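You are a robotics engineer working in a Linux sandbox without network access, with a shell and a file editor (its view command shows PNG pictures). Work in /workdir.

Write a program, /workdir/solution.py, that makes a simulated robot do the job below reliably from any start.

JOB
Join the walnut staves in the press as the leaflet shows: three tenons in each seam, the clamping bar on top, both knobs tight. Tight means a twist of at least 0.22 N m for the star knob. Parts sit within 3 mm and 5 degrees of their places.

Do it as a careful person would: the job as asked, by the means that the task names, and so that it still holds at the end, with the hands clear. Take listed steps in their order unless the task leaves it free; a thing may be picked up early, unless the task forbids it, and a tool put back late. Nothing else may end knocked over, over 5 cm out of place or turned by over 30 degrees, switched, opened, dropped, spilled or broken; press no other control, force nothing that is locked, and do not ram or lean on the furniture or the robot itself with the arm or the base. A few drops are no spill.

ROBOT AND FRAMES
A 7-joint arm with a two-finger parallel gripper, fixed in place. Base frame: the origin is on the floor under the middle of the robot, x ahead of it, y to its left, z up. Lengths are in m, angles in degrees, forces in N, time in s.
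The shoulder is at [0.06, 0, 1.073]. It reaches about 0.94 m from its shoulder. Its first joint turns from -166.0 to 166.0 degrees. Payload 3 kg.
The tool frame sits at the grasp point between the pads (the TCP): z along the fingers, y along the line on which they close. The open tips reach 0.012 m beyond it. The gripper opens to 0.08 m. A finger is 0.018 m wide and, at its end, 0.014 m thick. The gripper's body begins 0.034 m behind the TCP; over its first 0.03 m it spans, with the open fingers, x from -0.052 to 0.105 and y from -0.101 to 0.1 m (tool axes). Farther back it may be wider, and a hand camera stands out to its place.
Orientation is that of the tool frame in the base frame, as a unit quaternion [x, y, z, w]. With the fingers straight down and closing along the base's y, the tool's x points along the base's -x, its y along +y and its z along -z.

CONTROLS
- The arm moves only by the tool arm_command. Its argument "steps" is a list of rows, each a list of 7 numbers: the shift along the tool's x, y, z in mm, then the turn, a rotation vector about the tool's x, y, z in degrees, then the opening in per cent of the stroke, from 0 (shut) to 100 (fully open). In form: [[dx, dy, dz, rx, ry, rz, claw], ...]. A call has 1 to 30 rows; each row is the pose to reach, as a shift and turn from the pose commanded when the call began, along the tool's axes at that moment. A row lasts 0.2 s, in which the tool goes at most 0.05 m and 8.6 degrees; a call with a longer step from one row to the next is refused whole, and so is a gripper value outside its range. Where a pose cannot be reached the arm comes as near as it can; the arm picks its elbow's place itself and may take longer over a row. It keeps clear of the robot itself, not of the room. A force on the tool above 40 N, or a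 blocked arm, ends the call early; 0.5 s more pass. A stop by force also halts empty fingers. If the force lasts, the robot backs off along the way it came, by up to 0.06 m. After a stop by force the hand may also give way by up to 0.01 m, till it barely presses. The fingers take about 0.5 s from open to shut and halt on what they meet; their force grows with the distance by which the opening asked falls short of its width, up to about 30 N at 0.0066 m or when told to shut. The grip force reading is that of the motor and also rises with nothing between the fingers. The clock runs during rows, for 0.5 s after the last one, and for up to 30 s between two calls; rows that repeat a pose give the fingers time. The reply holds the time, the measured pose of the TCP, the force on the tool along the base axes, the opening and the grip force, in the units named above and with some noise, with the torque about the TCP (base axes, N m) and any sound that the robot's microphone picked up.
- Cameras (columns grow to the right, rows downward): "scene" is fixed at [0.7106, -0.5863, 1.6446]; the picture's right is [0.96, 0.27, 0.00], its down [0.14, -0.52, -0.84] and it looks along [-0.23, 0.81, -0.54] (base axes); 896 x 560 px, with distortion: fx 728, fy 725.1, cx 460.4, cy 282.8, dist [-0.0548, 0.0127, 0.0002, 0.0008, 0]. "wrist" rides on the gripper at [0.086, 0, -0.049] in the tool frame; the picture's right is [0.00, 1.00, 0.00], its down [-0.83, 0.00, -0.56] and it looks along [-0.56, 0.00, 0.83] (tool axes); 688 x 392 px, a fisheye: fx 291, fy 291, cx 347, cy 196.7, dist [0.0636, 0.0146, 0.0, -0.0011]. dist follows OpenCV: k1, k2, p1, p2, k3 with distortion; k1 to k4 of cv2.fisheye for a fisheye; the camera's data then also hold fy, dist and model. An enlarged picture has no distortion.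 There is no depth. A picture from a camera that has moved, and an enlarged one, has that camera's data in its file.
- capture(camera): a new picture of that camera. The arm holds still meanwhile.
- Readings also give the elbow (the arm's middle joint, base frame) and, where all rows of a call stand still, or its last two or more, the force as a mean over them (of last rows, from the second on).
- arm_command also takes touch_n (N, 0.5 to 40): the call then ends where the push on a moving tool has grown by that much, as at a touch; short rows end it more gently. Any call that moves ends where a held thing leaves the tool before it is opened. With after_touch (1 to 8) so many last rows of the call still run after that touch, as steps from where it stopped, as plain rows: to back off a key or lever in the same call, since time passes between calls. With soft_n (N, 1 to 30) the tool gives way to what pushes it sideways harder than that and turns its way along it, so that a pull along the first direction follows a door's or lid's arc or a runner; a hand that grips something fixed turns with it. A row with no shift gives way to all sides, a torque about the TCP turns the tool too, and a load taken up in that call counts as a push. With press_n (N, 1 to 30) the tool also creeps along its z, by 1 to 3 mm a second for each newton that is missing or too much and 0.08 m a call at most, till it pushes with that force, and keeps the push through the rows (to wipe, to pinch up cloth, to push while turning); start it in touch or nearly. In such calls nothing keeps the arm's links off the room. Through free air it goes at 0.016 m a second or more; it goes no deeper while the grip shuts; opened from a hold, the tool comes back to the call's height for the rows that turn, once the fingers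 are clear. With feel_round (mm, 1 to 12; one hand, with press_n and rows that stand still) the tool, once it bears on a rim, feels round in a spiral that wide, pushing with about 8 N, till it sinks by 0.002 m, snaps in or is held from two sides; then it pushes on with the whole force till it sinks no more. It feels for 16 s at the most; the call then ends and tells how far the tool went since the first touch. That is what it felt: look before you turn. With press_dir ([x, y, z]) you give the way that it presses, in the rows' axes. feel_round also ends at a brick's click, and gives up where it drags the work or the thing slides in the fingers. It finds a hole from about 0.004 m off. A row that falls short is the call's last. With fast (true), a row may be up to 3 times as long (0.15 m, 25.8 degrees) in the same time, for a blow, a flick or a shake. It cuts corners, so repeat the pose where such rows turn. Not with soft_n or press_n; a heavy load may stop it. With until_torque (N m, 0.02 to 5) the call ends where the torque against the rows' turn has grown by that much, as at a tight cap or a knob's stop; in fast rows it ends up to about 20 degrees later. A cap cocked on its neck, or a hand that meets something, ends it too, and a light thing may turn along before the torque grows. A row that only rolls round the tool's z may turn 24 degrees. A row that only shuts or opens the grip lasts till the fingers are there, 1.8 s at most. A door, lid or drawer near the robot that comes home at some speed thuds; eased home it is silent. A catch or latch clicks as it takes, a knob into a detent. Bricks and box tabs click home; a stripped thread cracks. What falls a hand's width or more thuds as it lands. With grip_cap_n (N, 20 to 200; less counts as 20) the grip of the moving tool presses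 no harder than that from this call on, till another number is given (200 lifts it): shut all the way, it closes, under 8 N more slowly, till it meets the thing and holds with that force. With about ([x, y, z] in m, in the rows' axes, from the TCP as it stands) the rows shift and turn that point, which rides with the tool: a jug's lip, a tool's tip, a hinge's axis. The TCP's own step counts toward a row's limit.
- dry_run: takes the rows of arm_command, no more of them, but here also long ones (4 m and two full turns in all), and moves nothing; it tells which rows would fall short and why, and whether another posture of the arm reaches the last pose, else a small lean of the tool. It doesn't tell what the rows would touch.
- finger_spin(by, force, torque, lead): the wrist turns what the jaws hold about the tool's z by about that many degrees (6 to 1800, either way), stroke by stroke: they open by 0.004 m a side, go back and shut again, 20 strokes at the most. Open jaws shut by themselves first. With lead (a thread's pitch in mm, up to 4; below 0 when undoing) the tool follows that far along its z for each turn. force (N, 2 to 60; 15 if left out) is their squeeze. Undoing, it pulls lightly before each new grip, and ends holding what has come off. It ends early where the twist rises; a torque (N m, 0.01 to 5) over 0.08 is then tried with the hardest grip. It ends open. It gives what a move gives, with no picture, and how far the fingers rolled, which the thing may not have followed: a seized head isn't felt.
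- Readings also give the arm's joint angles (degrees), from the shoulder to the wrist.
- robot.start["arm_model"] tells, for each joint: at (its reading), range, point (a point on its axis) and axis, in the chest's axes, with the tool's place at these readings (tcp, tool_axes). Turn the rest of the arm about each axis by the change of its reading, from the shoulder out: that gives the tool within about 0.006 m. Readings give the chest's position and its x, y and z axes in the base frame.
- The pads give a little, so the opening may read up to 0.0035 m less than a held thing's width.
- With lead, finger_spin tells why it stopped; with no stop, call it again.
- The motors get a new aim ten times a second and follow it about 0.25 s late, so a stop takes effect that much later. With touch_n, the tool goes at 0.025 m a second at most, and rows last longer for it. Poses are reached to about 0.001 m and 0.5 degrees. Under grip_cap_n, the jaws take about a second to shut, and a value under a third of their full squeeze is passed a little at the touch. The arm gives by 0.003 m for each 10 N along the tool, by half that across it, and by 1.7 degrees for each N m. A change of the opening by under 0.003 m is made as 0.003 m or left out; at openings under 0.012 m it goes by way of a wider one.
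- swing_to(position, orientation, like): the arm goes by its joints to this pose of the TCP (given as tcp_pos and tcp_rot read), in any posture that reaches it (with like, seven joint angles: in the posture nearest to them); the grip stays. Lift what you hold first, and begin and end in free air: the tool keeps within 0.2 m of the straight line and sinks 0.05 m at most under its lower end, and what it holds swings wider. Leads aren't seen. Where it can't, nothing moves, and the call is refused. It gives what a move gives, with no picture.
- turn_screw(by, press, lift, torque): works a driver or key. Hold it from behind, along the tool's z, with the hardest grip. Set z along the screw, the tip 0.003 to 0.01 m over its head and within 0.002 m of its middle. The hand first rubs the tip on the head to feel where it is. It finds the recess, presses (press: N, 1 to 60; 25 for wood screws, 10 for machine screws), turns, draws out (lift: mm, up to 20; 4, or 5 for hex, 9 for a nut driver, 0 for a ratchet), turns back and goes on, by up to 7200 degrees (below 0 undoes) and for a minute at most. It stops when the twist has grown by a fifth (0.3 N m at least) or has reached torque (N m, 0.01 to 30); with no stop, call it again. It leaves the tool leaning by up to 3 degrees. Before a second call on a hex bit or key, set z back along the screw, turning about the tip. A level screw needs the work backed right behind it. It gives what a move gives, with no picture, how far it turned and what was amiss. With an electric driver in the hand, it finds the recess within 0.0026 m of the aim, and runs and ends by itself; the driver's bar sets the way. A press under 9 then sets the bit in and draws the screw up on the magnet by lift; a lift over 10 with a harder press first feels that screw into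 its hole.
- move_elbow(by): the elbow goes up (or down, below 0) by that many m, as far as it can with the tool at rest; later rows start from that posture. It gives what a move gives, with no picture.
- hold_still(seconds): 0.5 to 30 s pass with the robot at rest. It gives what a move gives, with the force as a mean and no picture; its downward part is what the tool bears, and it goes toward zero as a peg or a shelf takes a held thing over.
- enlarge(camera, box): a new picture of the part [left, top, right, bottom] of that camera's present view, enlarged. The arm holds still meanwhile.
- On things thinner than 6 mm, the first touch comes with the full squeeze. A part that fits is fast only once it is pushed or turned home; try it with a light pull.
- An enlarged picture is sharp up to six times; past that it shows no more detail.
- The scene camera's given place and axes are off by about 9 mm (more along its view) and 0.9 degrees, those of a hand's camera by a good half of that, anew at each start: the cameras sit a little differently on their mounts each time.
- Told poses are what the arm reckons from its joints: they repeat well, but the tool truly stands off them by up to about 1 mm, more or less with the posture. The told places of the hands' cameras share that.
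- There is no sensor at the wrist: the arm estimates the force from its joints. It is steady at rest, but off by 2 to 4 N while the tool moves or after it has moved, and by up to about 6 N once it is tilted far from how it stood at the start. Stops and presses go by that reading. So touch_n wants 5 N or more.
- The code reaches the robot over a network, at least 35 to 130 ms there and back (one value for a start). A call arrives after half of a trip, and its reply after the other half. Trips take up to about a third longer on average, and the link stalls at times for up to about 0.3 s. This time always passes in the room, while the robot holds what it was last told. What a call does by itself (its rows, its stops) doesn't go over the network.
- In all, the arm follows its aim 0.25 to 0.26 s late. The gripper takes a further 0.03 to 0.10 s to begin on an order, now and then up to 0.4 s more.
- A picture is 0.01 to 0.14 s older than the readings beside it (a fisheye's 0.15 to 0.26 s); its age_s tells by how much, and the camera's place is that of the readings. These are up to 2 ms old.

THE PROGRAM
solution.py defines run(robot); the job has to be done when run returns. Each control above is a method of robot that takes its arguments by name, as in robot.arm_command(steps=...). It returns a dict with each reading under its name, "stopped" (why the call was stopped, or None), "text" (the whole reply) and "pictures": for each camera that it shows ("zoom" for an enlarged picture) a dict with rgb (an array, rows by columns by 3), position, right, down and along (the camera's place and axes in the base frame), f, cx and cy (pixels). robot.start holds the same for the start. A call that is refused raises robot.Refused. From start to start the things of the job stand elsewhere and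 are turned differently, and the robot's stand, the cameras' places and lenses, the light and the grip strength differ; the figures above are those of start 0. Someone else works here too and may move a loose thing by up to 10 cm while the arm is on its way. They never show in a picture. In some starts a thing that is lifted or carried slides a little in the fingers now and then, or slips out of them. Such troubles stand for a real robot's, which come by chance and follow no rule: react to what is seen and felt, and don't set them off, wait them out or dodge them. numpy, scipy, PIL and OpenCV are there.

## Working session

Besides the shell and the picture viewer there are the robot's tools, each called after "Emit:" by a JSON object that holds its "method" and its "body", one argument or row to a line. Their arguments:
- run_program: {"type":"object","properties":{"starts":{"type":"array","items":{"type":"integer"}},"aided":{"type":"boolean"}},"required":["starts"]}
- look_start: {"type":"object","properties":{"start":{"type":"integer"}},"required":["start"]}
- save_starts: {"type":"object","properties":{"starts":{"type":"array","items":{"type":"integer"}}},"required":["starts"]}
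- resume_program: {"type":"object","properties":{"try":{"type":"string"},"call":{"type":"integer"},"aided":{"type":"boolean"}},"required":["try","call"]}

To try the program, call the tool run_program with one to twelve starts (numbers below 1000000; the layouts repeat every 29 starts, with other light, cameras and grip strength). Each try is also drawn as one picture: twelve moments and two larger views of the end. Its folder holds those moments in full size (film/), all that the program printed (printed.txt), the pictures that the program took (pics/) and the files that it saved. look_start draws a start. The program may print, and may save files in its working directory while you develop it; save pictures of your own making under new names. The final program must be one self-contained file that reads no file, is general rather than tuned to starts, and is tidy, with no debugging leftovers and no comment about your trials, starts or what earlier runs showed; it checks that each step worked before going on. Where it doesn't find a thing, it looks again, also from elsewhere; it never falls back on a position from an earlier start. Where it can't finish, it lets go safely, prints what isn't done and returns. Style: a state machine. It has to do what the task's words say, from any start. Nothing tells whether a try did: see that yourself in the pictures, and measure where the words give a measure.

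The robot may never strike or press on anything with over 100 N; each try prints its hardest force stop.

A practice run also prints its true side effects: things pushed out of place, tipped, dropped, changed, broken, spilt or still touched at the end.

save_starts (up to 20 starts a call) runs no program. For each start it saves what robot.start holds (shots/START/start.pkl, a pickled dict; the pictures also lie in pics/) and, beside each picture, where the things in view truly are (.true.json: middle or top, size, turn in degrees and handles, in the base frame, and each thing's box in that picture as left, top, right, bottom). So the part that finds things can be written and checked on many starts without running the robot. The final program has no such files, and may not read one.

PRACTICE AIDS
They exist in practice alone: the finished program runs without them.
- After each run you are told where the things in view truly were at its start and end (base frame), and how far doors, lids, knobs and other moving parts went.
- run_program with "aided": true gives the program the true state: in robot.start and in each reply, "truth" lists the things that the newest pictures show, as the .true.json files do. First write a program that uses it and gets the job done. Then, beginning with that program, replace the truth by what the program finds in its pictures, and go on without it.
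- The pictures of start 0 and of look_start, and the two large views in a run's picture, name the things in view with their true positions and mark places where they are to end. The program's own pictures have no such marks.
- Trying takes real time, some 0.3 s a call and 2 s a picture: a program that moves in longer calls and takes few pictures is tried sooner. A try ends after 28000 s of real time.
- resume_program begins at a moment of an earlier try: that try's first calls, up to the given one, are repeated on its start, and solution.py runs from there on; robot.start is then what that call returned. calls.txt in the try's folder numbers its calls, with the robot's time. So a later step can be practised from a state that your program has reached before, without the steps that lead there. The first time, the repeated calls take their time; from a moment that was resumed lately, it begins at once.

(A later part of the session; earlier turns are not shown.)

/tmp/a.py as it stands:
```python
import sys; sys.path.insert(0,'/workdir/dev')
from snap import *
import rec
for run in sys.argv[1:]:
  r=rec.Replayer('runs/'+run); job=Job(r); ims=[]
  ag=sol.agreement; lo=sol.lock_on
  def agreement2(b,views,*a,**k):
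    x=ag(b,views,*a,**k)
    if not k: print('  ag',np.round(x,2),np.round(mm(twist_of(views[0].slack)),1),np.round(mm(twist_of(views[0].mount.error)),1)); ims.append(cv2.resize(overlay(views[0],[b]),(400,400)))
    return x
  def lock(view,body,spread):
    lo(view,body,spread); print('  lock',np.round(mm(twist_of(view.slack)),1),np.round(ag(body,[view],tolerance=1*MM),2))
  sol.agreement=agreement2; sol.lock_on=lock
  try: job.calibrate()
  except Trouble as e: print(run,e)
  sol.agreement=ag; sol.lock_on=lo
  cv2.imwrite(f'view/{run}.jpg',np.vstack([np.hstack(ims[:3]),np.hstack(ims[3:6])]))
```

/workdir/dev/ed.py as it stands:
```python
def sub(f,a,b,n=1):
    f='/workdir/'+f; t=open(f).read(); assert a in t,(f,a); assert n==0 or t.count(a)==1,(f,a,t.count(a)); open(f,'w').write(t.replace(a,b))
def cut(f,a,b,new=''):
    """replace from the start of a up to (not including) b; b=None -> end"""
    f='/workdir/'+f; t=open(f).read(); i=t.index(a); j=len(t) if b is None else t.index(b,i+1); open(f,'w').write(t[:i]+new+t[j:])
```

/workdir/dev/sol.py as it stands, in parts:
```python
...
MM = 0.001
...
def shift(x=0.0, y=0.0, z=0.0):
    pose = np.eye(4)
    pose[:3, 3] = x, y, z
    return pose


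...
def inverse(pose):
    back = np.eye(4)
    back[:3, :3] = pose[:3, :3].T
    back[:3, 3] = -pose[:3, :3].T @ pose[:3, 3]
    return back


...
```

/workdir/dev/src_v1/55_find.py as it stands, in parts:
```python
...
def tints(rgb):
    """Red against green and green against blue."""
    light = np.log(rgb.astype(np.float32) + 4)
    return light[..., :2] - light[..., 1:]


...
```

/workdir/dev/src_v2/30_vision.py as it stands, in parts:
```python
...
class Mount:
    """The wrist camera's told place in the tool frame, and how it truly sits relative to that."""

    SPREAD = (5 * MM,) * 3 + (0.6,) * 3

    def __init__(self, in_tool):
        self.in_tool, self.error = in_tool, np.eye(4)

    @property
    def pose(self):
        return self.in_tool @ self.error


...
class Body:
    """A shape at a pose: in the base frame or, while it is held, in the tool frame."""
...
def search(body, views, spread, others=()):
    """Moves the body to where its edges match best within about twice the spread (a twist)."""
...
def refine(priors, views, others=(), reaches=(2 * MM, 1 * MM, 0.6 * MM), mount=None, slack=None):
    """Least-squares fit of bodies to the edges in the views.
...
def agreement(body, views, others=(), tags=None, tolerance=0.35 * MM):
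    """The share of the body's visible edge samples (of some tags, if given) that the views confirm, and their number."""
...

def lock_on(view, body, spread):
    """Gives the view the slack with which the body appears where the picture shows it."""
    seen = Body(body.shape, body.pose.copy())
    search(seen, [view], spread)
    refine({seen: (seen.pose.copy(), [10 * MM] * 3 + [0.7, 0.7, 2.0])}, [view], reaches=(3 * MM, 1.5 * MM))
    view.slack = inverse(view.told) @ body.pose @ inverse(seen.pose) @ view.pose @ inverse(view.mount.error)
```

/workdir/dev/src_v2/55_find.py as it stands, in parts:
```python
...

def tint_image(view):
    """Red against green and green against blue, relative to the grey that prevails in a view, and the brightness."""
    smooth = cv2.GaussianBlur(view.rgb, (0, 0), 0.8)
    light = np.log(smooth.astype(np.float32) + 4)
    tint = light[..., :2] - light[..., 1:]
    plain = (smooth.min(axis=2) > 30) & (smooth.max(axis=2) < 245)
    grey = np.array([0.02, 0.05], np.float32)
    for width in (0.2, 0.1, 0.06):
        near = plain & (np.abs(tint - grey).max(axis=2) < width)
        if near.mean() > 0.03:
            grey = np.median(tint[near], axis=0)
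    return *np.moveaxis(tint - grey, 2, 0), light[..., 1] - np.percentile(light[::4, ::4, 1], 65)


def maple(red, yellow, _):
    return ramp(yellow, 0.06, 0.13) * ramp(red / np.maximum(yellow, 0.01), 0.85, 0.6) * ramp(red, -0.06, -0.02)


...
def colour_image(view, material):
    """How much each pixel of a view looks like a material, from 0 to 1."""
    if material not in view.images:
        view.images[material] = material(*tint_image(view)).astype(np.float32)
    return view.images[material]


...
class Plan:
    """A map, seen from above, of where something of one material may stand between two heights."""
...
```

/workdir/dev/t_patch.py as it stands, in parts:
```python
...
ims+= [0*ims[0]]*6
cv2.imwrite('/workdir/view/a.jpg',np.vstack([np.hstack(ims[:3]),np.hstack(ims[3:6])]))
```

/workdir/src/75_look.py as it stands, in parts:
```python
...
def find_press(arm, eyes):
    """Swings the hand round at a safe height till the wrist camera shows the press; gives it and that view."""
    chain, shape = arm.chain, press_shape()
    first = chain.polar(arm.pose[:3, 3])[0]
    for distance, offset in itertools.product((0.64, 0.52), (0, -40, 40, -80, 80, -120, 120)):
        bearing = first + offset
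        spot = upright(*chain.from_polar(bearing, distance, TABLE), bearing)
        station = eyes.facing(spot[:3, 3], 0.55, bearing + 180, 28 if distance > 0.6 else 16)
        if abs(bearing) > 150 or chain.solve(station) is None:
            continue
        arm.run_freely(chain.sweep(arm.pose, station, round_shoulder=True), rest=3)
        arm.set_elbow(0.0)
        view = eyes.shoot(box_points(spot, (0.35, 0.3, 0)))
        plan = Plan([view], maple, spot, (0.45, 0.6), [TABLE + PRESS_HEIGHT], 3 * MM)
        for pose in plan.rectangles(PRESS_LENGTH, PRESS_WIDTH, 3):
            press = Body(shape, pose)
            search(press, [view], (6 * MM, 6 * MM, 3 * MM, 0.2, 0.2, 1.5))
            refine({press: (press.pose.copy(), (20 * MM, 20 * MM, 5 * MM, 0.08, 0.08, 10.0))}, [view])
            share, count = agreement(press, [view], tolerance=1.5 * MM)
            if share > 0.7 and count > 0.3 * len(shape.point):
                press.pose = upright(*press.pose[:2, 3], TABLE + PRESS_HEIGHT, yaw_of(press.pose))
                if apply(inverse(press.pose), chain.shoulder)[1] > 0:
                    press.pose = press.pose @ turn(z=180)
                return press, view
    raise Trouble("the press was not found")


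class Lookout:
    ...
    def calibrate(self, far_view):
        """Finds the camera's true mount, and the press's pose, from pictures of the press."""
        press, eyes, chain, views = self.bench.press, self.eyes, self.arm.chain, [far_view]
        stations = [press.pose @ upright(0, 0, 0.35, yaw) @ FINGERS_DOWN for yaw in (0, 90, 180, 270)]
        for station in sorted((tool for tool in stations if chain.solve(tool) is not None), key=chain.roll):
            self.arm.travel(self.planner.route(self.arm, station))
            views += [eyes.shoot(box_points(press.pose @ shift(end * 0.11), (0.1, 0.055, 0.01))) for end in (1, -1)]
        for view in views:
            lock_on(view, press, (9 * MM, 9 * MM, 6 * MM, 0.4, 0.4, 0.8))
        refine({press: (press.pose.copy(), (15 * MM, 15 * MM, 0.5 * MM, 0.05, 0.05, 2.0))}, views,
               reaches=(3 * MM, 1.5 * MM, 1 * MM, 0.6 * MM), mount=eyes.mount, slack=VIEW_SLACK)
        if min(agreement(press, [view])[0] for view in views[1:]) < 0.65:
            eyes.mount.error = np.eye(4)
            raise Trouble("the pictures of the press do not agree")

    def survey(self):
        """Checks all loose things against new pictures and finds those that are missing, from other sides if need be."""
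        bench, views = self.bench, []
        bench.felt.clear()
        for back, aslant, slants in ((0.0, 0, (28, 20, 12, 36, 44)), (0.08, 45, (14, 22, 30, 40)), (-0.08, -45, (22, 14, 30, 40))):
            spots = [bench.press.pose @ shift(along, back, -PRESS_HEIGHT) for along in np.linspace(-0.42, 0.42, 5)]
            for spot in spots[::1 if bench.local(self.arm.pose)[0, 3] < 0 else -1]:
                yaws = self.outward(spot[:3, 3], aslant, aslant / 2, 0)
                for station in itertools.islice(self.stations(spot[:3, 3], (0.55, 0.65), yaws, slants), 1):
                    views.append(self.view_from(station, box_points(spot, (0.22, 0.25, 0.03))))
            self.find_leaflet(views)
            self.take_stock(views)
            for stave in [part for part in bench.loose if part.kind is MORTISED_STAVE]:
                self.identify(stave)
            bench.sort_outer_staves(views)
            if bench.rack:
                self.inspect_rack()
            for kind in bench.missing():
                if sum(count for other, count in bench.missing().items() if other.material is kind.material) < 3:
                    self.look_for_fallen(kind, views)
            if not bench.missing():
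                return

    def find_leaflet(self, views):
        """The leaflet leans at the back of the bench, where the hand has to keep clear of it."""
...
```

```bash
cd /workdir; PYTHONPATH=dev python3 - <<'P'
from ed import *
cut('src/30_vision.py','def lock_on(',None,'''def lock_on(view, body):
    """Gives the view the slack with which the body appears where the picture shows it; tells whether that has worked."""
    trials = []
    for start in itertools.product((0, 12 * MM, -12 * MM), repeat=3):
        seen = Body(body.shape, body.pose @ shift(*start))
        search(seen, [view], (9 * MM, 9 * MM, 6 * MM, 0.4, 0.4, 0.8))
        refine({seen: (seen.pose.copy(), [10 * MM] * 3 + [0.7, 0.7, 2.0])}, [view], reaches=(3 * MM, 1.5 * MM))
        trials.append((agreement(seen, [view], tolerance=0.7 * MM)[0], seen.pose))
        if trials[-1][0] > 0.95:
            break
    share, pose = max(trials, key=lambda trial: trial[0])
    view.slack = inverse(view.told) @ body.pose @ inverse(pose) @ view.pose @ inverse(view.mount.error)
    return share > 0.8
''')
sub('src/75_look.py','''        for view in views:
            lock_on(view, press, (9 * MM, 9 * MM, 6 * MM, 0.4, 0.4, 0.8))
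''','''        views = [view for view in views if lock_on(view, press)]
''')
sub('src/75_look.py','''        if min(agreement(press, [view])[0] for view in views[1:]) < 0.65:
''','''        if sum(agreement(press, [view])[0] > 0.7 for view in views) < max(5, len(views) - 1):
''')
cut('src/55_find.py','def tint_image(view):','def maple(','''def tints(view):
    """Red against green and green against blue, as logarithms, and the brightness against the greater part of the view."""
    light = np.log(cv2.GaussianBlur(view.rgb, (0, 0), 0.8).astype(np.float32) + 4)
    return light[..., :2] - light[..., 1:], light[..., 1] - np.percentile(light[::4, ::4, 1], 65)


def prevailing_grey(views):
    """The tint of the bench top, which takes up most of these views."""
    tint = np.vstack([tints(view)[0][(view.rgb.min(axis=2) > 30) & (view.rgb.max(axis=2) < 245)][::7] for view in views])
    grey = np.array([0.02, 0.05], np.float32)
    for width in (0.2, 0.1, 0.06):
        near = np.abs(tint - grey).max(axis=1) < width
        grey = np.median(tint[near], axis=0) if near.any() else grey
    return grey


''')
sub('src/55_find.py','''        view.images[material] = material(*tint_image(view)).astype(np.float32)
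''','''        tint, light = tints(view)
        view.images[material] = material(*np.moveaxis(tint - view.mount.grey, 2, 0), light).astype(np.float32)
''')
sub('src/30_vision.py','''    """The wrist camera's told place in the tool frame, and how it truly sits relative to that."""''','''    """The wrist camera's told place in the tool frame, how it truly sits relative to that, and its colour cast."""''')
sub('src/30_vision.py','''self.in_tool, self.error = in_tool, np.eye(4)''','''self.in_tool, self.error, self.grey = in_tool, np.eye(4), np.zeros(2)''')
sub('src/75_look.py','''        plan = Plan([view], maple,''','''        eyes.mount.grey = prevailing_grey([view])
        plan = Plan([view], maple,''')
sub('src/75_look.py','''            self.find_leaflet(views)
''','''            self.eyes.mount.grey = prevailing_grey(views)
            self.find_leaflet(views)
''')
P
./build.sh; sed -i 's/def lock(view,body,spread):/def lock(view,body):/; s/    lo(view,body,spread); print(\(.*\))$/    x=lo(view,body); print(\1); return x/' /tmp/a.py; python3 /tmp/a.py 022_start48 022_start30 | cut -c1-100
```

```text
  lock [ 0.7  6.  -4.6  0.3 -0.1  0.1] [  0.97 874.  ]
  lock [  6.6  -8.6 -14.1   0.4  -0.2   0. ] [  1. 409.]
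  lock [  6.6  -8.9 -13.7   0.4  -0.2   0. ] [  0.99 413.  ]
  lock [-5.5 -3.6 -9.2  0.2 -0.   0.1] [  1. 136.]
  lock [-5.  -2.6 -8.9  0.3 -0.1  0.1] [  1. 301.]
  lock [ 3.4  6.5 -3.5  0.3 -0.1  0.1] [  1. 355.]
  lock [ 4.5  7.5 -4.1  0.4 -0.2  0. ] [  1. 356.]
  lock [15.1  0.2 -7.   0.4 -0.2  0. ] [  1. 301.]
  lock [15.6 -0.2 -7.3  0.4 -0.2 -0. ] [  1. 137.]
  ag [  0.97 874.  ] [ 0.1 -0.1 -0.1  0.   0.  -0. ] [ 5.2 -1.3 -8.3  0.4 -0.2  0.1]
  ag [  0.95 409.  ] [ 0.   0.  -0.1  0.   0.  -0. ] [ 5.2 -1.3 -8.3  0.4 -0.2  0.1]
  ag [  0.97 413.  ] [-0.1 -0.  -0.1  0.  -0.  -0. ] [ 5.2 -1.3 -8.3  0.4 -0.2  0.1]
  ag [  1. 136.] [-0.  -0.2  0.2  0.  -0.  -0. ] [ 5.2 -1.3 -8.3  0.4 -0.2  0.1]
  ag [  0.99 301.  ] [ 0.   0.1  0.1 -0.   0.   0. ] [ 5.2 -1.3 -8.3  0.4 -0.2  0.1]
  ag [  0.99 355.  ] [-0.1  0.1 -0.1 -0.  -0.   0. ] [ 5.2 -1.3 -8.3  0.4 -0.2  0.1]
  ag [  0.99 354.  ] [-0.   0.2 -0.3 -0.   0.   0. ] [ 5.2 -1.3 -8.3  0.4 -0.2  0.1]
  ag [  0.98 301.  ] [ 0.  -0.   0.3  0.   0.  -0. ] [ 5.2 -1.3 -8.3  0.4 -0.2  0.1]
  ag [  1. 137.] [ 0.  -0.1  0.1  0.  -0.   0. ] [ 5.2 -1.3 -8.3  0.4 -0.2  0.1]
  lock [ 2.1 -6.4 13.3  0.1 -0.3 -0.1] [  0.97 691.  ]
  lock [-6.2 11.5 26.5 -0.4 -0.1 -0.1] [  1. 324.]
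  lock [-4.9 12.3 26.5 -0.3 -0.5 -0.2] [  0.99 322.  ]
  lock [ 8.9 -0.5 16.1 -0.1 -0.3 -0.1] [  0.96 116.  ]
  lock [ 8.7  3.7 18.9 -0.1 -0.3 -0.1] [  1. 294.]
  lock [-4.6 -8.8 10.2 -0.2 -0.2 -0.1] [  0.99 402.  ]
  lock [-3.9 -8.4  9.8 -0.1 -0.3 -0.1] [  0.99 405.  ]
  lock [-18.9   2.9  18.1   0.   -0.2  -0.1] [  0.99 295.  ]
  lock [-19.1   2.7  18.    0.1  -0.2  -0.1] [  1. 114.]
  ag [  0.96 691.  ] [-0.2  0.  -0.   0.  -0.  -0. ] [-4.8  2.9 18.  -0.1 -0.4 -0. ]
  ag [  0.79 324.  ] [ 0.2  0.   0.1 -0.   0.  -0. ] [-4.8  2.9 18.  -0.1 -0.4 -0. ]
  ag [  0.91 323.  ] [-0.2  0.   0.1 -0.  -0.  -0. ] [-4.8  2.9 18.  -0.1 -0.4 -0. ]
  ag [  1. 110.] [-0.  -0.2  0.   0.  -0.   0. ] [-4.8  2.9 18.  -0.1 -0.4 -0. ]
  ag [  0.99 294.  ] [-0.   0.1  0.1 -0.  -0.  -0. ] [-4.8  2.9 18.  -0.1 -0.4 -0. ]
  ag [  0.95 401.  ] [-0.1  0.  -0.  -0.  -0.   0. ] [-4.8  2.9 18.  -0.1 -0.4 -0. ]
  ag [  0.98 405.  ] [ 0.2  0.1 -0.3 -0.   0.  -0. ] [-4.8  2.9 18.  -0.1 -0.4 -0. ]
  ag [  0.96 295.  ] [ 0.   0.   0.1  0.  -0.   0. ] [-4.8  2.9 18.  -0.1 -0.4 -0. ]
  ag [  1. 111.] [ 0.  -0.1 -0.1  0.   0.   0. ] [-4.8  2.9 18.  -0.1 -0.4 -0. ]
```

```bash
cd /workdir; dev/lg 022_start30 0 99999 'DROP|TROUBLE|fallen|errand.*(Edge|TipG|turn|lean[1-9])|deliver (turn|carry)|errand None|cpu [0-9][0-9]s' | grep -v 'cpu 1' | head -70
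```

```text
[20 28s] TROUBLE calibrate the pictures of the press do not agree
[80 139s] deliver carry [239.3 -139.9 3.6 0 0 180] lean 0 slant 0 sw 0.0 miny -139.8
[116 227s] DROP tenon [148.5 -169.7 137.6 -13.6 10.4 17.4] -0.6
[123 240s] TROUBLE carry the tenon has left the fingers
[132 251s] TROUBLE check_seat the tenon does not sit in its place
[163 302s] fallen tenon [97.5 -214.5 -15.7] None
[194 359s] fallen tenon [97.5 -214.5 -15.7] (array([79.3, -222.8, -14.1, -117.9, 19 , 134.3]), 83, (0.64))
[294 563s] DROP inner stave [-444.3 -131.6 148.2 -29.6 -22 72.2] -1
[299 574s] TROUBLE carry the inner stave has left the fingers
[309 587s] TROUBLE check_seat the inner stave does not sit in its place
[390 750s] DROP tenon [-1.6 -156.5 167.1 0 -30 0] 1
[395 758s] TROUBLE carry the tenon has left the fingers
[404 770s] TROUBLE check_seat the tenon does not sit in its place
[437 825s] fallen tenon [19 -153.2 -15.9] (array([32 , -141.8, -11.9, -66.1, 51.5, -27.6]), 83, (0.78))
[542 1032s] errand None
[542 1032s] TROUBLE choose no tenon is within the hand's reach
[573 1085s] fallen tenon [18.7 -153.4 -13.3] (array([32.2, -142.2, -12.2, 56.7, 88.6, 104.9]), 86, (0.76))
[600 1138s] fallen tenon [99.2 -221 -13.6] (array([80.6, -218.3, -14 , 33.8, -81.5, -49.1]), 85, (0.78))
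[600 1138s] errand None
[600 1138s] TROUBLE choose no tenon is within the hand's reach
[635 1207s] fallen tenon [13.4 -153 -16.9] (array([31.5, -141.7, -14.8, 67.3, 85.7, 112.3]), 86, (0.81))
[661 1258s] fallen tenon [91.2 -223.3 -15.1] (array([120.4, -222.9, -13.6, 70.1, 66.7, 64.3]), 90, (0.97))
[661 1258s] errand carry tenon Edge at [120.4 -222.9 -13.6 70.1 66.7 64.3] lean90 o0 slant10 l0 sw25 m1.0 cost3.0 -> False
[685 1308s] TROUBLE upend the tenon has left the fingers
[761 1432s] fallen tenon [-258.7 126.3 -14.9] (array([-268.8, 112.1, -20.4, 52.7, -73.6, 30.8]), 89, (0.57))
[761 1432s] errand None
[761 1432s] TROUBLE choose no tenon is within the hand's reach
[789 1484s] fallen tenon [18.4 -153.6 -13.5] (array([32.2, -141.9, -12.7, 63.6, 83.3, 113]), 83, (0.72))
[841 1573s] fallen tenon [-256.2 129.7 -15.1] (array([-268.7, 111.1, -17.3, 51.6, -68.1, 30.9]), 84, (0.58))
[841 1573s] errand None
[841 1573s] TROUBLE choose no tenon is within the hand's reach
```

```bash
cd /workdir; cat > dev/mo.py <<'P'
import sys,cv2,numpy as np,glob
# mo.py out size cols files...
size,cols=int(sys.argv[1]),int(sys.argv[2]); ims=[]
for f in sys.argv[3:]:
    im=cv2.imread(f); im=cv2.resize(im,(size,size),interpolation=cv2.INTER_AREA); cv2.putText(im,f.split('/')[-1][:22],(3,14),0,0.45,(255,255,0),1); ims.append(im)
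while len(ims)%cols: ims.append(np.zeros_like(ims[0]))
cv2.imwrite('/workdir/view/a.jpg',np.vstack([np.hstack(ims[i:i+cols]) for i in range(0,len(ims),cols)]),[1,88])
P
R=runs/022_start30/ov; python3 dev/mo.py 400 4 $R/163_fallen*.jpg $R/194_fallen*.jpg $R/437_fallen* $R/761_fallen*; dev/lg 022_start30 661 700
```

```text
[661 1258s] fallen tenon [91.2 -223.3 -15.1] (array([120.4, -222.9, -13.6, 70.1, 66.7, 64.3]), 90, (0.97))
[661 1258s] cpu 13s
[661 1258s] choose
[661 1258s] errand carry tenon Edge at [120.4 -222.9 -13.6 70.1 66.7 64.3] lean90 o0 slant10 l0 sw25 m1.0 cost3.0 -> False
[661 1258s] approach
[667 1274s] confirm True [120 -223.2 -14.3 70.5 65.7 65.2] 0.96
[667 1274s] grasp
[668 1278s] stop: stopped in row 18: the force on the tool changed by as much as was asked; the commanded pose now lies on the row's line, as far along as the tool got heard: None F [1.4, -1
[668 1278s] touch [0.5 0.2 -2.3 -0.1 0.4 0.3] F [1.4, -1.3, 1.6] w 0.0333
[669 1279s] lift
[670 1281s] check_load
[671 1281s] load True [-0.15 2.01 -0.45 0.43 0.31 1.02] [1 93] w 0.0205 80
[671 1281s] upend
[684 1306s] stop: stopped in row 15: the held thing left the tool; the commanded pose is now the measured one heard: thud F [2.6, -1.4, -0.2] w 0.0 at [-184.6 0.4 285.6]
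[685 1308s] TROUBLE upend the tenon has left the fingers
[685 1308s] recover
[687 1313s] touch [-0.5 -0.4 -0.2 0 0 0] F [1.0, -0.1, 0.0] w 0.0099
[687 1313s] survey
```

View /workdir/view/a.jpg

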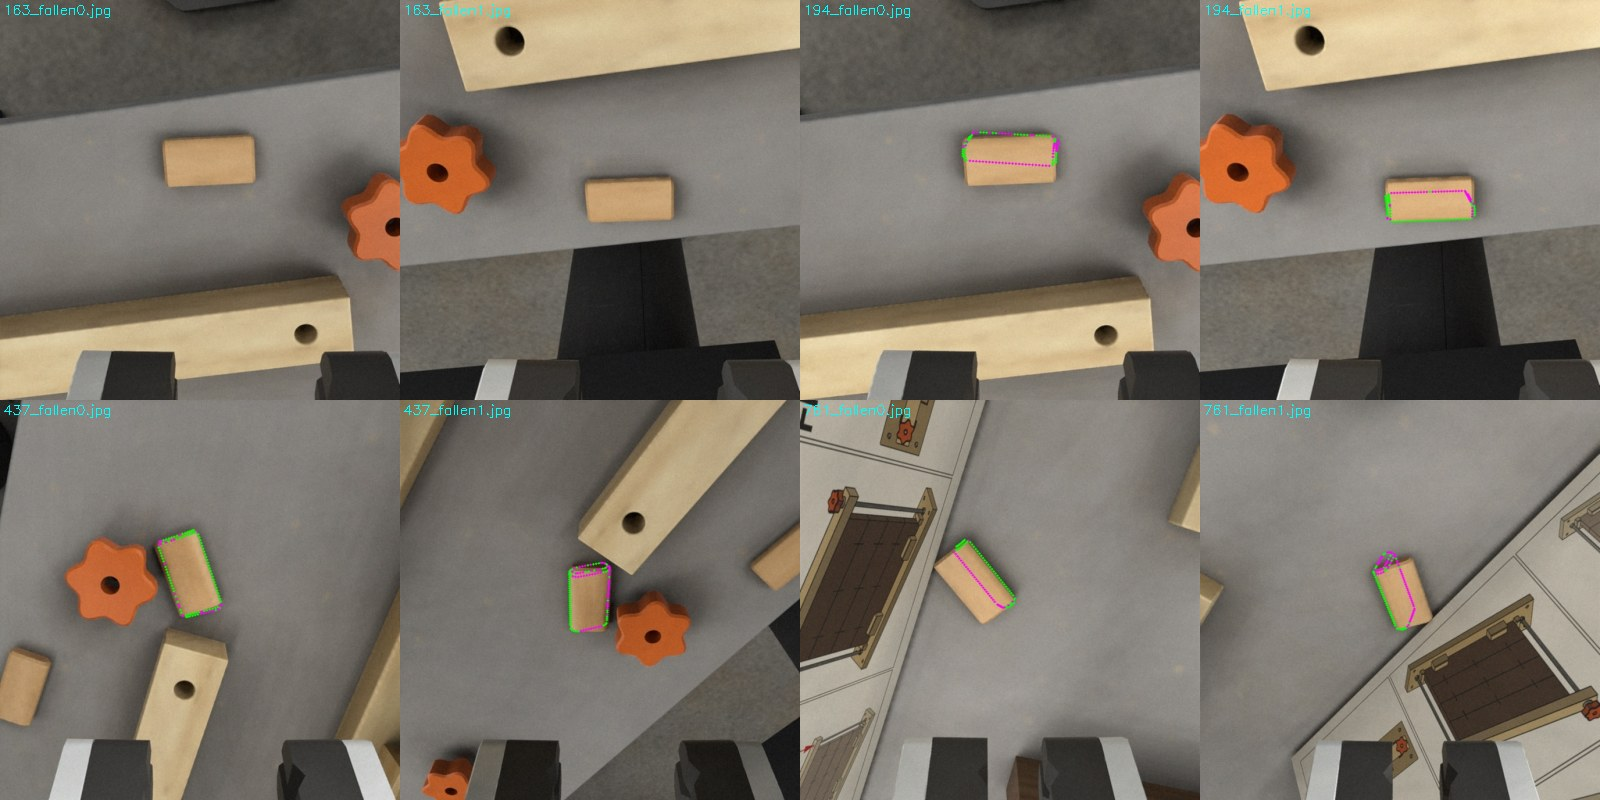

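```bash
cd /workdir; ls; wc -l src/*.py; cat build.sh; cat dev/stub.py; cat dev/drops.json; ls runs 2>/dev/null | tail -20
```

```text
build.sh
dev
pics
runs
shots
solution.py
src
start0
view
    19 src/00_head.py
    79 src/10_geometry.py
    97 src/20_shapes.py
   134 src/25_parts.py
   300 src/30_vision.py
   250 src/40_arm.py
    75 src/45_room.py
    42 src/50_eyes.py
   104 src/55_find.py
   330 src/60_bench.py
   161 src/65_grips.py
   337 src/70_plan.py
   285 src/75_look.py
   393 src/80_job.py
  2606 total
#!/bin/bash
cd /workdir && python3 - <<'P'
import glob,re
t='\n\n\n'.join(open(f).read().strip('\n') for f in sorted(glob.glob('src/*.py')))+'\n'
open('dev/sol.py','w').write(t)
P
import sys; sys.path.insert(0,'/workdir/dev')
def run(robot):
    import devrun; devrun.main(robot,stop=lambda job,name: job.troubles>=12)
{"30":{"1":[0.5,20,20],"4":[0.3,35,0],"6":[0.8,0,30],"14":[0.4,30,40]},
 "31":{"0":[0.2,35,0],"2":[0.3,20,0],"10":[0.7,10,20],"15":[0.3,35,-20]},
 "33":{"3":[0.6,20,20],"7":[0.4,20,20],"12":[0.2,35,0],"13":[0.3,35,0]},
 "35":{"1":[0.9,10,10],"5":[0.2,20,20],"8":[0.4,30,0],"14":[0.2,20,50]},
 "39":{"2":[0.7,20,20],"9":[0.5,20,20],"13":[0.2,40,0],"15":[0.5,35,30]},
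 "42":{"0":[0.4,30,0],"3":[0.1,20,20],"11":[0.9,20,20],"14":[0.6,35,35]}}
019_start72
019_start73
019_start74
020_start18
020_start20
020_start21
020_start23
020_start24
020_start25
020_start27
020_start3
021_start4
022_start21
022_start30
022_start31
022_start33
022_start35
022_start39
022_start42
022_start48
```

```bash
cd /workdir; cat src/00_head.py src/10_geometry.py src/20_shapes.py src/25_parts.py
```

```text
"""Joins four walnut staves in the press, with three tenons in each seam, the bar and two knobs.

Every part is found by fitting its edges to enlarged pictures of the wrist camera, whose mount is
calibrated on the press. A state machine fetches, carries, seats and checks one part after the other.
Lengths are in metres and angles in degrees; a pose is a 4 x 4 matrix.
"""
import collections
import functools
import itertools
import math

import cv2
import numpy as np
from scipy.optimize import least_squares
from scipy.spatial.transform import Rotation

MM = 0.001


# ---------------------------------------------------------------- poses

UP = np.array([0.0, 0.0, 1.0])


def unit(v):
    v = np.asarray(v, float)
    return v / np.maximum(np.linalg.norm(v, axis=-1, keepdims=True), 1e-12)


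def wrap(degrees, period=360.0):
    return (degrees + period / 2) % period - period / 2


def shift(x=0.0, y=0.0, z=0.0):
    pose = np.eye(4)
    pose[:3, 3] = x, y, z
    return pose


def turn(x=0.0, y=0.0, z=0.0):
    """The pose turned by a rotation vector in degrees."""
    pose = np.eye(4)
    pose[:3, :3] = Rotation.from_rotvec([x, y, z], degrees=True).as_matrix()
    return pose


def inverse(pose):
    back = np.eye(4)
    back[:3, :3] = pose[:3, :3].T
    back[:3, 3] = -pose[:3, :3].T @ pose[:3, 3]
    return back


def apply(pose, points):
    return np.asarray(points, float) @ pose[:3, :3].T + pose[:3, 3]


def twist_of(pose):
    """Shift (m) and rotation vector (degrees) of a pose, as six numbers."""
    return np.r_[pose[:3, 3], Rotation.from_matrix(pose[:3, :3]).as_rotvec(degrees=True)]


def from_twist(twist):
    return shift(*twist[:3]) @ turn(*twist[3:])


def in_own_axes(spread, pose):
    """The spread of a twist, given along some axes, along those of a pose in their frame."""
    return np.sqrt(np.reshape(spread, (2, 3)) ** 2 @ pose[:3, :3] ** 2).ravel()


def yaw_of(pose):
    return math.degrees(math.atan2(pose[1, 0], pose[0, 0]))


def heading_of(tool):
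    """The yaw of a tool that points downward, told by the line of its fingers, so that it holds at any pitch."""
    return math.degrees(math.atan2(tool[0, 1], -tool[1, 1]))


def lean_of(pose):
    """The angle between a pose's z axis and straight up."""
    return math.degrees(math.acos(np.clip(pose[2, 2], -1, 1)))


def upright(x, y, z, yaw):
    return shift(x, y, z) @ turn(z=yaw)


def raised(pose, height):
    return shift(z=height) @ pose


def at_height(pose, z):
    return raised(pose, z - pose[2, 3])


FINGERS_DOWN = turn(x=180)
# ---------------------------------------------------------------- the parts' shapes


class Shape:
    """Edge samples of a part, in its own frame, and boxes that stand for its bulk."""

    def __init__(self):
        self.point, self.tangent, self.face_a, self.face_b = (np.zeros((0, 3)) for _ in range(4))
        self.round, self.weight, self.tag = np.zeros(0), np.zeros(0), np.zeros(0, "U12")
        self.solids = np.zeros((0, 2, 3))

    @property
    def radius(self):
        return float(np.linalg.norm(self.point, axis=1).max())

    def bulk(self):
        """Boxes that enclose the part."""
        return np.array([[self.point.min(axis=0), self.point.max(axis=0)]])

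    def add(self, point, tangent, face_a, face_b, weight=1.0, tag="", round_by=0.0):
        fields = dict(point=point, tangent=tangent, face_a=face_a, face_b=face_b, weight=weight, tag=tag, round=round_by)
        for name, value in fields.items():
            old = getattr(self, name)
            setattr(self, name, np.concatenate([old, np.broadcast_to(value, (len(point), *old.shape[1:]))]))

    def line(self, start, end, face_a, face_b, spacing, **how):
        """An edge between two faces, given by their normals."""
        start, end = np.array(start, float), np.array(end, float)
        count = max(2, int(np.linalg.norm(end - start) / spacing + 0.37))
        share = (np.arange(count) + 1.0) / (count + 1)
        self.add(start + share[:, None] * (end - start), unit(end - start), face_a, face_b, **how)

    def loop(self, outline, z, face, wall=None, **how):
        """A closed curve of (x, y) points at a height, between a face (None: an upright one) and a chamfer.

        wall is 1 for a chamfer that faces up, -1 for one that faces down, and None at a hole's rim.
        """
        points = np.column_stack([outline, np.full(len(outline), z)])
        tangent = unit(np.roll(points, -1, axis=0) - np.roll(points, 1, axis=0))
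        outward = np.cross(tangent, UP)
        self.add(points, tangent, outward if face is None else face, face if wall is None else unit(outward + wall * UP), **how)

    def column(self, x, y, low, high, radius, spacing, outward=(0, 0, 0), **how):
        """The two outlines of an upright cylinder, or of the half of it that faces outward."""
        for side in (1, -1):
            self.line((x, y, low), (x, y, high), outward, outward, spacing, round_by=side * radius, **how)

    def solid(self, low, high, inset=0.3 * MM):
        box = np.array([np.minimum(low, high) + inset, np.maximum(low, high) - inset])
        self.solids = np.concatenate([self.solids, box[None]])

    def box(self, low, high, spacing, foot=1.0, bevel=0.0, **how):
        """A box's twelve edges; foot weighs the four lowest ones."""
        corners, axes = np.array([low, high], float), np.eye(3)
        weight = how.pop("weight", 1.0)
        for a, b, c in ((0, 1, 2), (1, 2, 0), (2, 0, 1)):
            for i, j in itertools.product((0, 1), repeat=2):
                ends = corners.copy()
                ends[:, b], ends[:, c] = corners[i, b], corners[j, c]
                face_a, face_b = axes[b] * (2 * i - 1), axes[c] * (2 * j - 1)
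                lowest = face_a[2] + face_b[2] < 0
                if foot or not lowest:
                    self.line(*(ends - bevel * (face_a + face_b)), face_a, face_b, spacing,
                              weight=weight * (foot if lowest else 1), **how)
        self.solid(low, high, 0.3 * MM + bevel)

    def beam(self, length, width, height, **how):
        """A long box below the origin. Only its ends tell where it lies along its length, so they count for more."""
        self.box((-length / 2, -width / 2, -height), (length / 2, width / 2, 0), 4 * MM, foot=0.5, **how)
        ends = np.abs(self.tangent[:, 0]) < 0.5
        self.tag[ends] = "end"
        self.weight[ends] *= 3

    def facing(self, eye):
        """The samples that face an eye, and where they are."""
        sight = unit(eye - self.point)
        sideways = unit(np.cross(self.tangent, sight)) * np.sign(self.round)[:, None]
        sharp = np.maximum(np.sum(self.face_a * sight, axis=1), np.sum(self.face_b * sight, axis=1)) > 0.08
        index = np.flatnonzero(np.where(self.round == 0, sharp, np.sum(sideways * self.face_a, axis=1) >= 0))
        return index, (self.point + sideways * np.abs(self.round)[:, None])[index]


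def circle(radius, count, x=0.0, y=0.0):
    angle = np.arange(count) * 2 * np.pi / count
    return np.column_stack([x + radius * np.cos(angle), y + radius * np.sin(angle)])


def stadium(length, width, count, x=0.0, y=0.0):
    """An oblong with round ends, along x; count points to each end and side."""
    half, radius = (length - width) / 2, width / 2
    angle = (np.arange(count) + 0.5) * np.pi / count - np.pi / 2
    end = np.column_stack([half + radius * np.cos(angle), radius * np.sin(angle)])
    side = np.column_stack([half - 2 * half * (np.arange(count) + 0.5) / count, np.full(count, radius)])
    return np.vstack([end, side, -end, -side]) + [x, y]


# ---------------------------------------------------------------- the kit's measures

TABLE = 0.740
STAVE_LENGTH, STAVE_THICKNESS, STAVE_HEIGHT = 300 * MM, 24 * MM, 56 * MM
MORTISE_PITCH, MORTISE_LENGTH, MORTISE_WIDTH = 100 * MM, 23.2 * MM, 8.2 * MM
TENON_WIDTH, TENON_THICKNESS, TENON_LENGTH, TENON_CHAMFER = 21.8 * MM, 8 * MM, 40 * MM, 1.3 * MM
TENON_OUT = 19.2 * MM
RACK_LENGTH, RACK_WIDTH, RACK_HEIGHT = 127.6 * MM, 139.6 * MM, 24 * MM
RACK_PITCH_X, RACK_PITCH_Y, RACK_TENON_TOP = 41.75 * MM, 47.7 * MM, 28 * MM
BAR_LENGTH, BAR_WIDTH, BAR_HEIGHT, BAR_HOLE = 390 * MM, 32.1 * MM, 22 * MM, 5 * MM
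PRESS_LENGTH, PRESS_WIDTH, PRESS_HEIGHT = 409.4 * MM, 100 * MM, 18 * MM
CHEEK_FROM, CHEEK_TO, CHEEK_INNER, CHEEK_OUTER, CHEEK_HEIGHT = 70 * MM, 120 * MM, 12.3 * MM, 34.35 * MM, 20.2 * MM
STOP_INNER, STOP_OUTER, STOP_SIDE, STOP_HEIGHT = 150.6 * MM, 163.6 * MM, 20 * MM, 12.1 * MM
SCREW_X, SCREW_Y, SCREW_HEAD = 187.9 * MM, 34.9 * MM, 4.05 * MM
ROD_PLACE, ROD_RADIUS, ROD_HEIGHT, ROD_TIP = 174 * MM, 3.95 * MM, 260.5 * MM, 2.95 * MM
KNOB_MEAN, KNOB_LOBE, KNOB_CHAMFER = 18.4 * MM, 2.33 * MM, 1.3 * MM
KNOB_HEIGHT, KNOB_STAR, KNOB_HOLE, KNOB_BOSS = 23 * MM, 13.1 * MM, 4.25 * MM, 10 * MM
LEAFLET_WIDTH, LEAFLET_HEIGHT, LEAFLET_GRID, LEAFLET_RISE = 420 * MM, 299 * MM, 271 * MM, 60.0


def stave_shape(above, below):
    """A stave with mortises in its top, its underside or both. A part's frame lies in the middle of its top, x along it."""
    shape = Shape()
    shape.beam(STAVE_LENGTH, STAVE_THICKNESS, STAVE_HEIGHT)
    for z, face in [(0, UP)] * above + [(-STAVE_HEIGHT, -UP)] * below:
        for place in (-MORTISE_PITCH, 0, MORTISE_PITCH):
            shape.loop(stadium(MORTISE_LENGTH, MORTISE_WIDTH, 7, place), z, face, tag="mortise")
    return shape


def bar_shape():
    shape = Shape()
    shape.beam(BAR_LENGTH, BAR_WIDTH, BAR_HEIGHT, bevel=0.2 * MM)
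    for place in (-ROD_PLACE, ROD_PLACE):
        shape.loop(circle(BAR_HOLE, 20, place), 0, UP, tag="end")
    return shape


def tenon_shape():
    shape = Shape()
    radius, half, cut = TENON_THICKNESS / 2, (TENON_WIDTH - TENON_THICKNESS) / 2, TENON_CHAMFER
    for z, way in ((0, 1), (-TENON_LENGTH, -1)):
        shape.loop(stadium(TENON_WIDTH - 2 * cut, TENON_THICKNESS - 2 * cut, 9), z, way * UP, wall=way, tag="end")
        shape.loop(stadium(TENON_WIDTH, TENON_THICKNESS, 9), z - way * cut, None, wall=way, tag="end")
    for side in (1, -1):
        shape.column(side * half, 0, -TENON_LENGTH + cut, -cut, radius, 1.5 * MM, outward=(side, 0, 0))
    shape.solid((-half - 0.7 * radius, -0.7 * radius, -TENON_LENGTH), (half + 0.7 * radius, 0.7 * radius, 0), cut / 2)
    shape.solid((-half, -radius, cut - TENON_LENGTH), (half, radius, -cut))
    return shape


def rack_shape():
    shape = Shape()
    x, y = RACK_LENGTH / 2, RACK_WIDTH / 2
    shape.box((-x, -y, -RACK_HEIGHT), (x, y, 0), 3 * MM, foot=0.5, bevel=0.2 * MM)
    return shape


RACK_SLOTS = [shift(i * RACK_PITCH_X, j * RACK_PITCH_Y, RACK_TENON_TOP) for i in (-1, 0, 1) for j in (-1, 0, 1)]


def press_shape():
    """The press's frame lies in the middle of its bed, where the first stave stands."""
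    shape = Shape()
    x, y = PRESS_LENGTH / 2, PRESS_WIDTH / 2
    shape.box((-x, -y, 0.8 * MM - PRESS_HEIGHT), (x, y, 0), 4 * MM, foot=0.5, bevel=0.2 * MM)
    for end in (1, -1):
        blocks = [((STOP_INNER, -STOP_SIDE, 0), (STOP_OUTER, STOP_SIDE, STOP_HEIGHT))]
        for side in (1, -1):
            blocks.append(((CHEEK_FROM, side * CHEEK_INNER, 0), (CHEEK_TO, side * CHEEK_OUTER, CHEEK_HEIGHT)))
            shape.loop(circle(SCREW_HEAD, 12, end * SCREW_X, side * SCREW_Y), 0.3 * MM, UP)
        for block in np.array(blocks) * [end, 1, 1]:
            shape.box(block.min(axis=0), block.max(axis=0), 4 * MM, weight=0.5, tag="block")
        rod, top = end * ROD_PLACE, ROD_HEIGHT - ROD_RADIUS + ROD_TIP
        shape.column(rod, 0, 15 * MM, top - 40 * MM, ROD_RADIUS, 8 * MM, weight=0.5, tag="rod")
        shape.column(rod, 0, top - 40 * MM, top, ROD_RADIUS, 2 * MM, tag="rod")
        shape.loop(circle(ROD_TIP, 20, rod), ROD_HEIGHT, UP, tag="tip")
        shape.solid((rod - 2.8 * MM, -2.8 * MM, 0), (rod + 2.8 * MM, 2.8 * MM, top))
    is_rod = shape.solids[:, 1, 2] > ROD_HEIGHT / 2
    shape.bulk = shape.solids + np.where(is_rod, 1.5 * MM, 0.3 * MM)[:, None, None] * [[-1], [1]]
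    return shape


def leaflet_shape():
    """The leaning board with its printed grid. Its frame lies in the middle of its foot, with y up the page."""
    shape = Shape()
    x, y, rim = LEAFLET_WIDTH / 2, LEAFLET_HEIGHT, 7 * MM
    for across in (-x, x):
        shape.line((across, 0, 0), (across, y, 0), UP, UP, 5 * MM)
    for up in (0, y):
        shape.line((-x, up, 0), (x, up, 0), UP, UP, 5 * MM)
    for across in np.linspace(rim - x, x - rim, 5)[1:-1]:
        shape.line((across, rim, 0), (across, LEAFLET_GRID, 0), UP, UP, 8 * MM, weight=0.6)
    for up in np.linspace(rim, LEAFLET_GRID, 4)[1:]:
        shape.line((rim - x, up, 0), (x - rim, up, 0), UP, UP, 8 * MM, weight=0.6)
    shape.solid((-x, 0, -4 * MM), (x, y, -1 * MM))
    shape.bulk = np.array([[(-x - 3 * MM, 0, -0.12), (x + 3 * MM, y, 3 * MM)]])
    return shape


def knob_shape():
    """A lobe points along x."""
    shape = Shape()
    angle = (np.arange(72) + 0.5) * 2 * np.pi / 72
    radius = KNOB_MEAN + KNOB_LOBE * np.cos(6 * angle)
    ray = np.column_stack([np.cos(angle), np.sin(angle)])
    for z, way in ((0, 1), (-KNOB_STAR, -1)):
        shape.loop(ray * (radius - KNOB_CHAMFER)[:, None], z, way * UP, wall=way, weight=0.6)
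        shape.loop(ray * radius[:, None], z - way * KNOB_CHAMFER, None, wall=way, weight=0.6)
    shape.loop(circle(KNOB_HOLE, 24), 0, UP, weight=2.0, tag="hole")
    for radius in (KNOB_HOLE, KNOB_BOSS):
        shape.loop(circle(radius, 24), -KNOB_HEIGHT, -UP)
    for x, y in ((14 * MM, 6 * MM), (11 * MM, 14 * MM)):
        shape.solid((-x, -y, -KNOB_STAR), (x, y, 0))
    shape.solid((-7 * MM, -7 * MM, -KNOB_HEIGHT), (7 * MM, 7 * MM, -KNOB_STAR))
    return shape


def hand_blocks(opening):
    """Boxes in the tool frame around the hand's body and its fingers."""
    gap = opening / 2
    boxes = [((-0.022, -0.103, -0.105), (0.022, 0.103, -0.034))]
    for side in (1, -1):
        for inner, outer, front, back in ((-0.0006, 0.015, 0.012, -0.011), (0.005, 0.023, -0.009, -0.022),
                                          (0.012, 0.029, -0.020, -0.034)):
            y = sorted([side * (gap + inner), side * (gap + outer)])
            boxes.append(((-0.010, y[0], back), (0.010, y[1], front)))
    return np.array(boxes)


HAND_EXTRAS = np.array([((0.066, -0.018, -0.080), (0.112, 0.018, -0.034)),      # the camera
                        ((0.020, -0.010, -0.110), (0.080, 0.010, -0.060)),      # its stalk
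                        ((-0.052, -0.018, -0.100), (-0.020, 0.018, -0.045)),    # the box opposite
                        ((-0.030, -0.116, -0.150), (0.030, 0.116, -0.065))])    # cable and buttons
```

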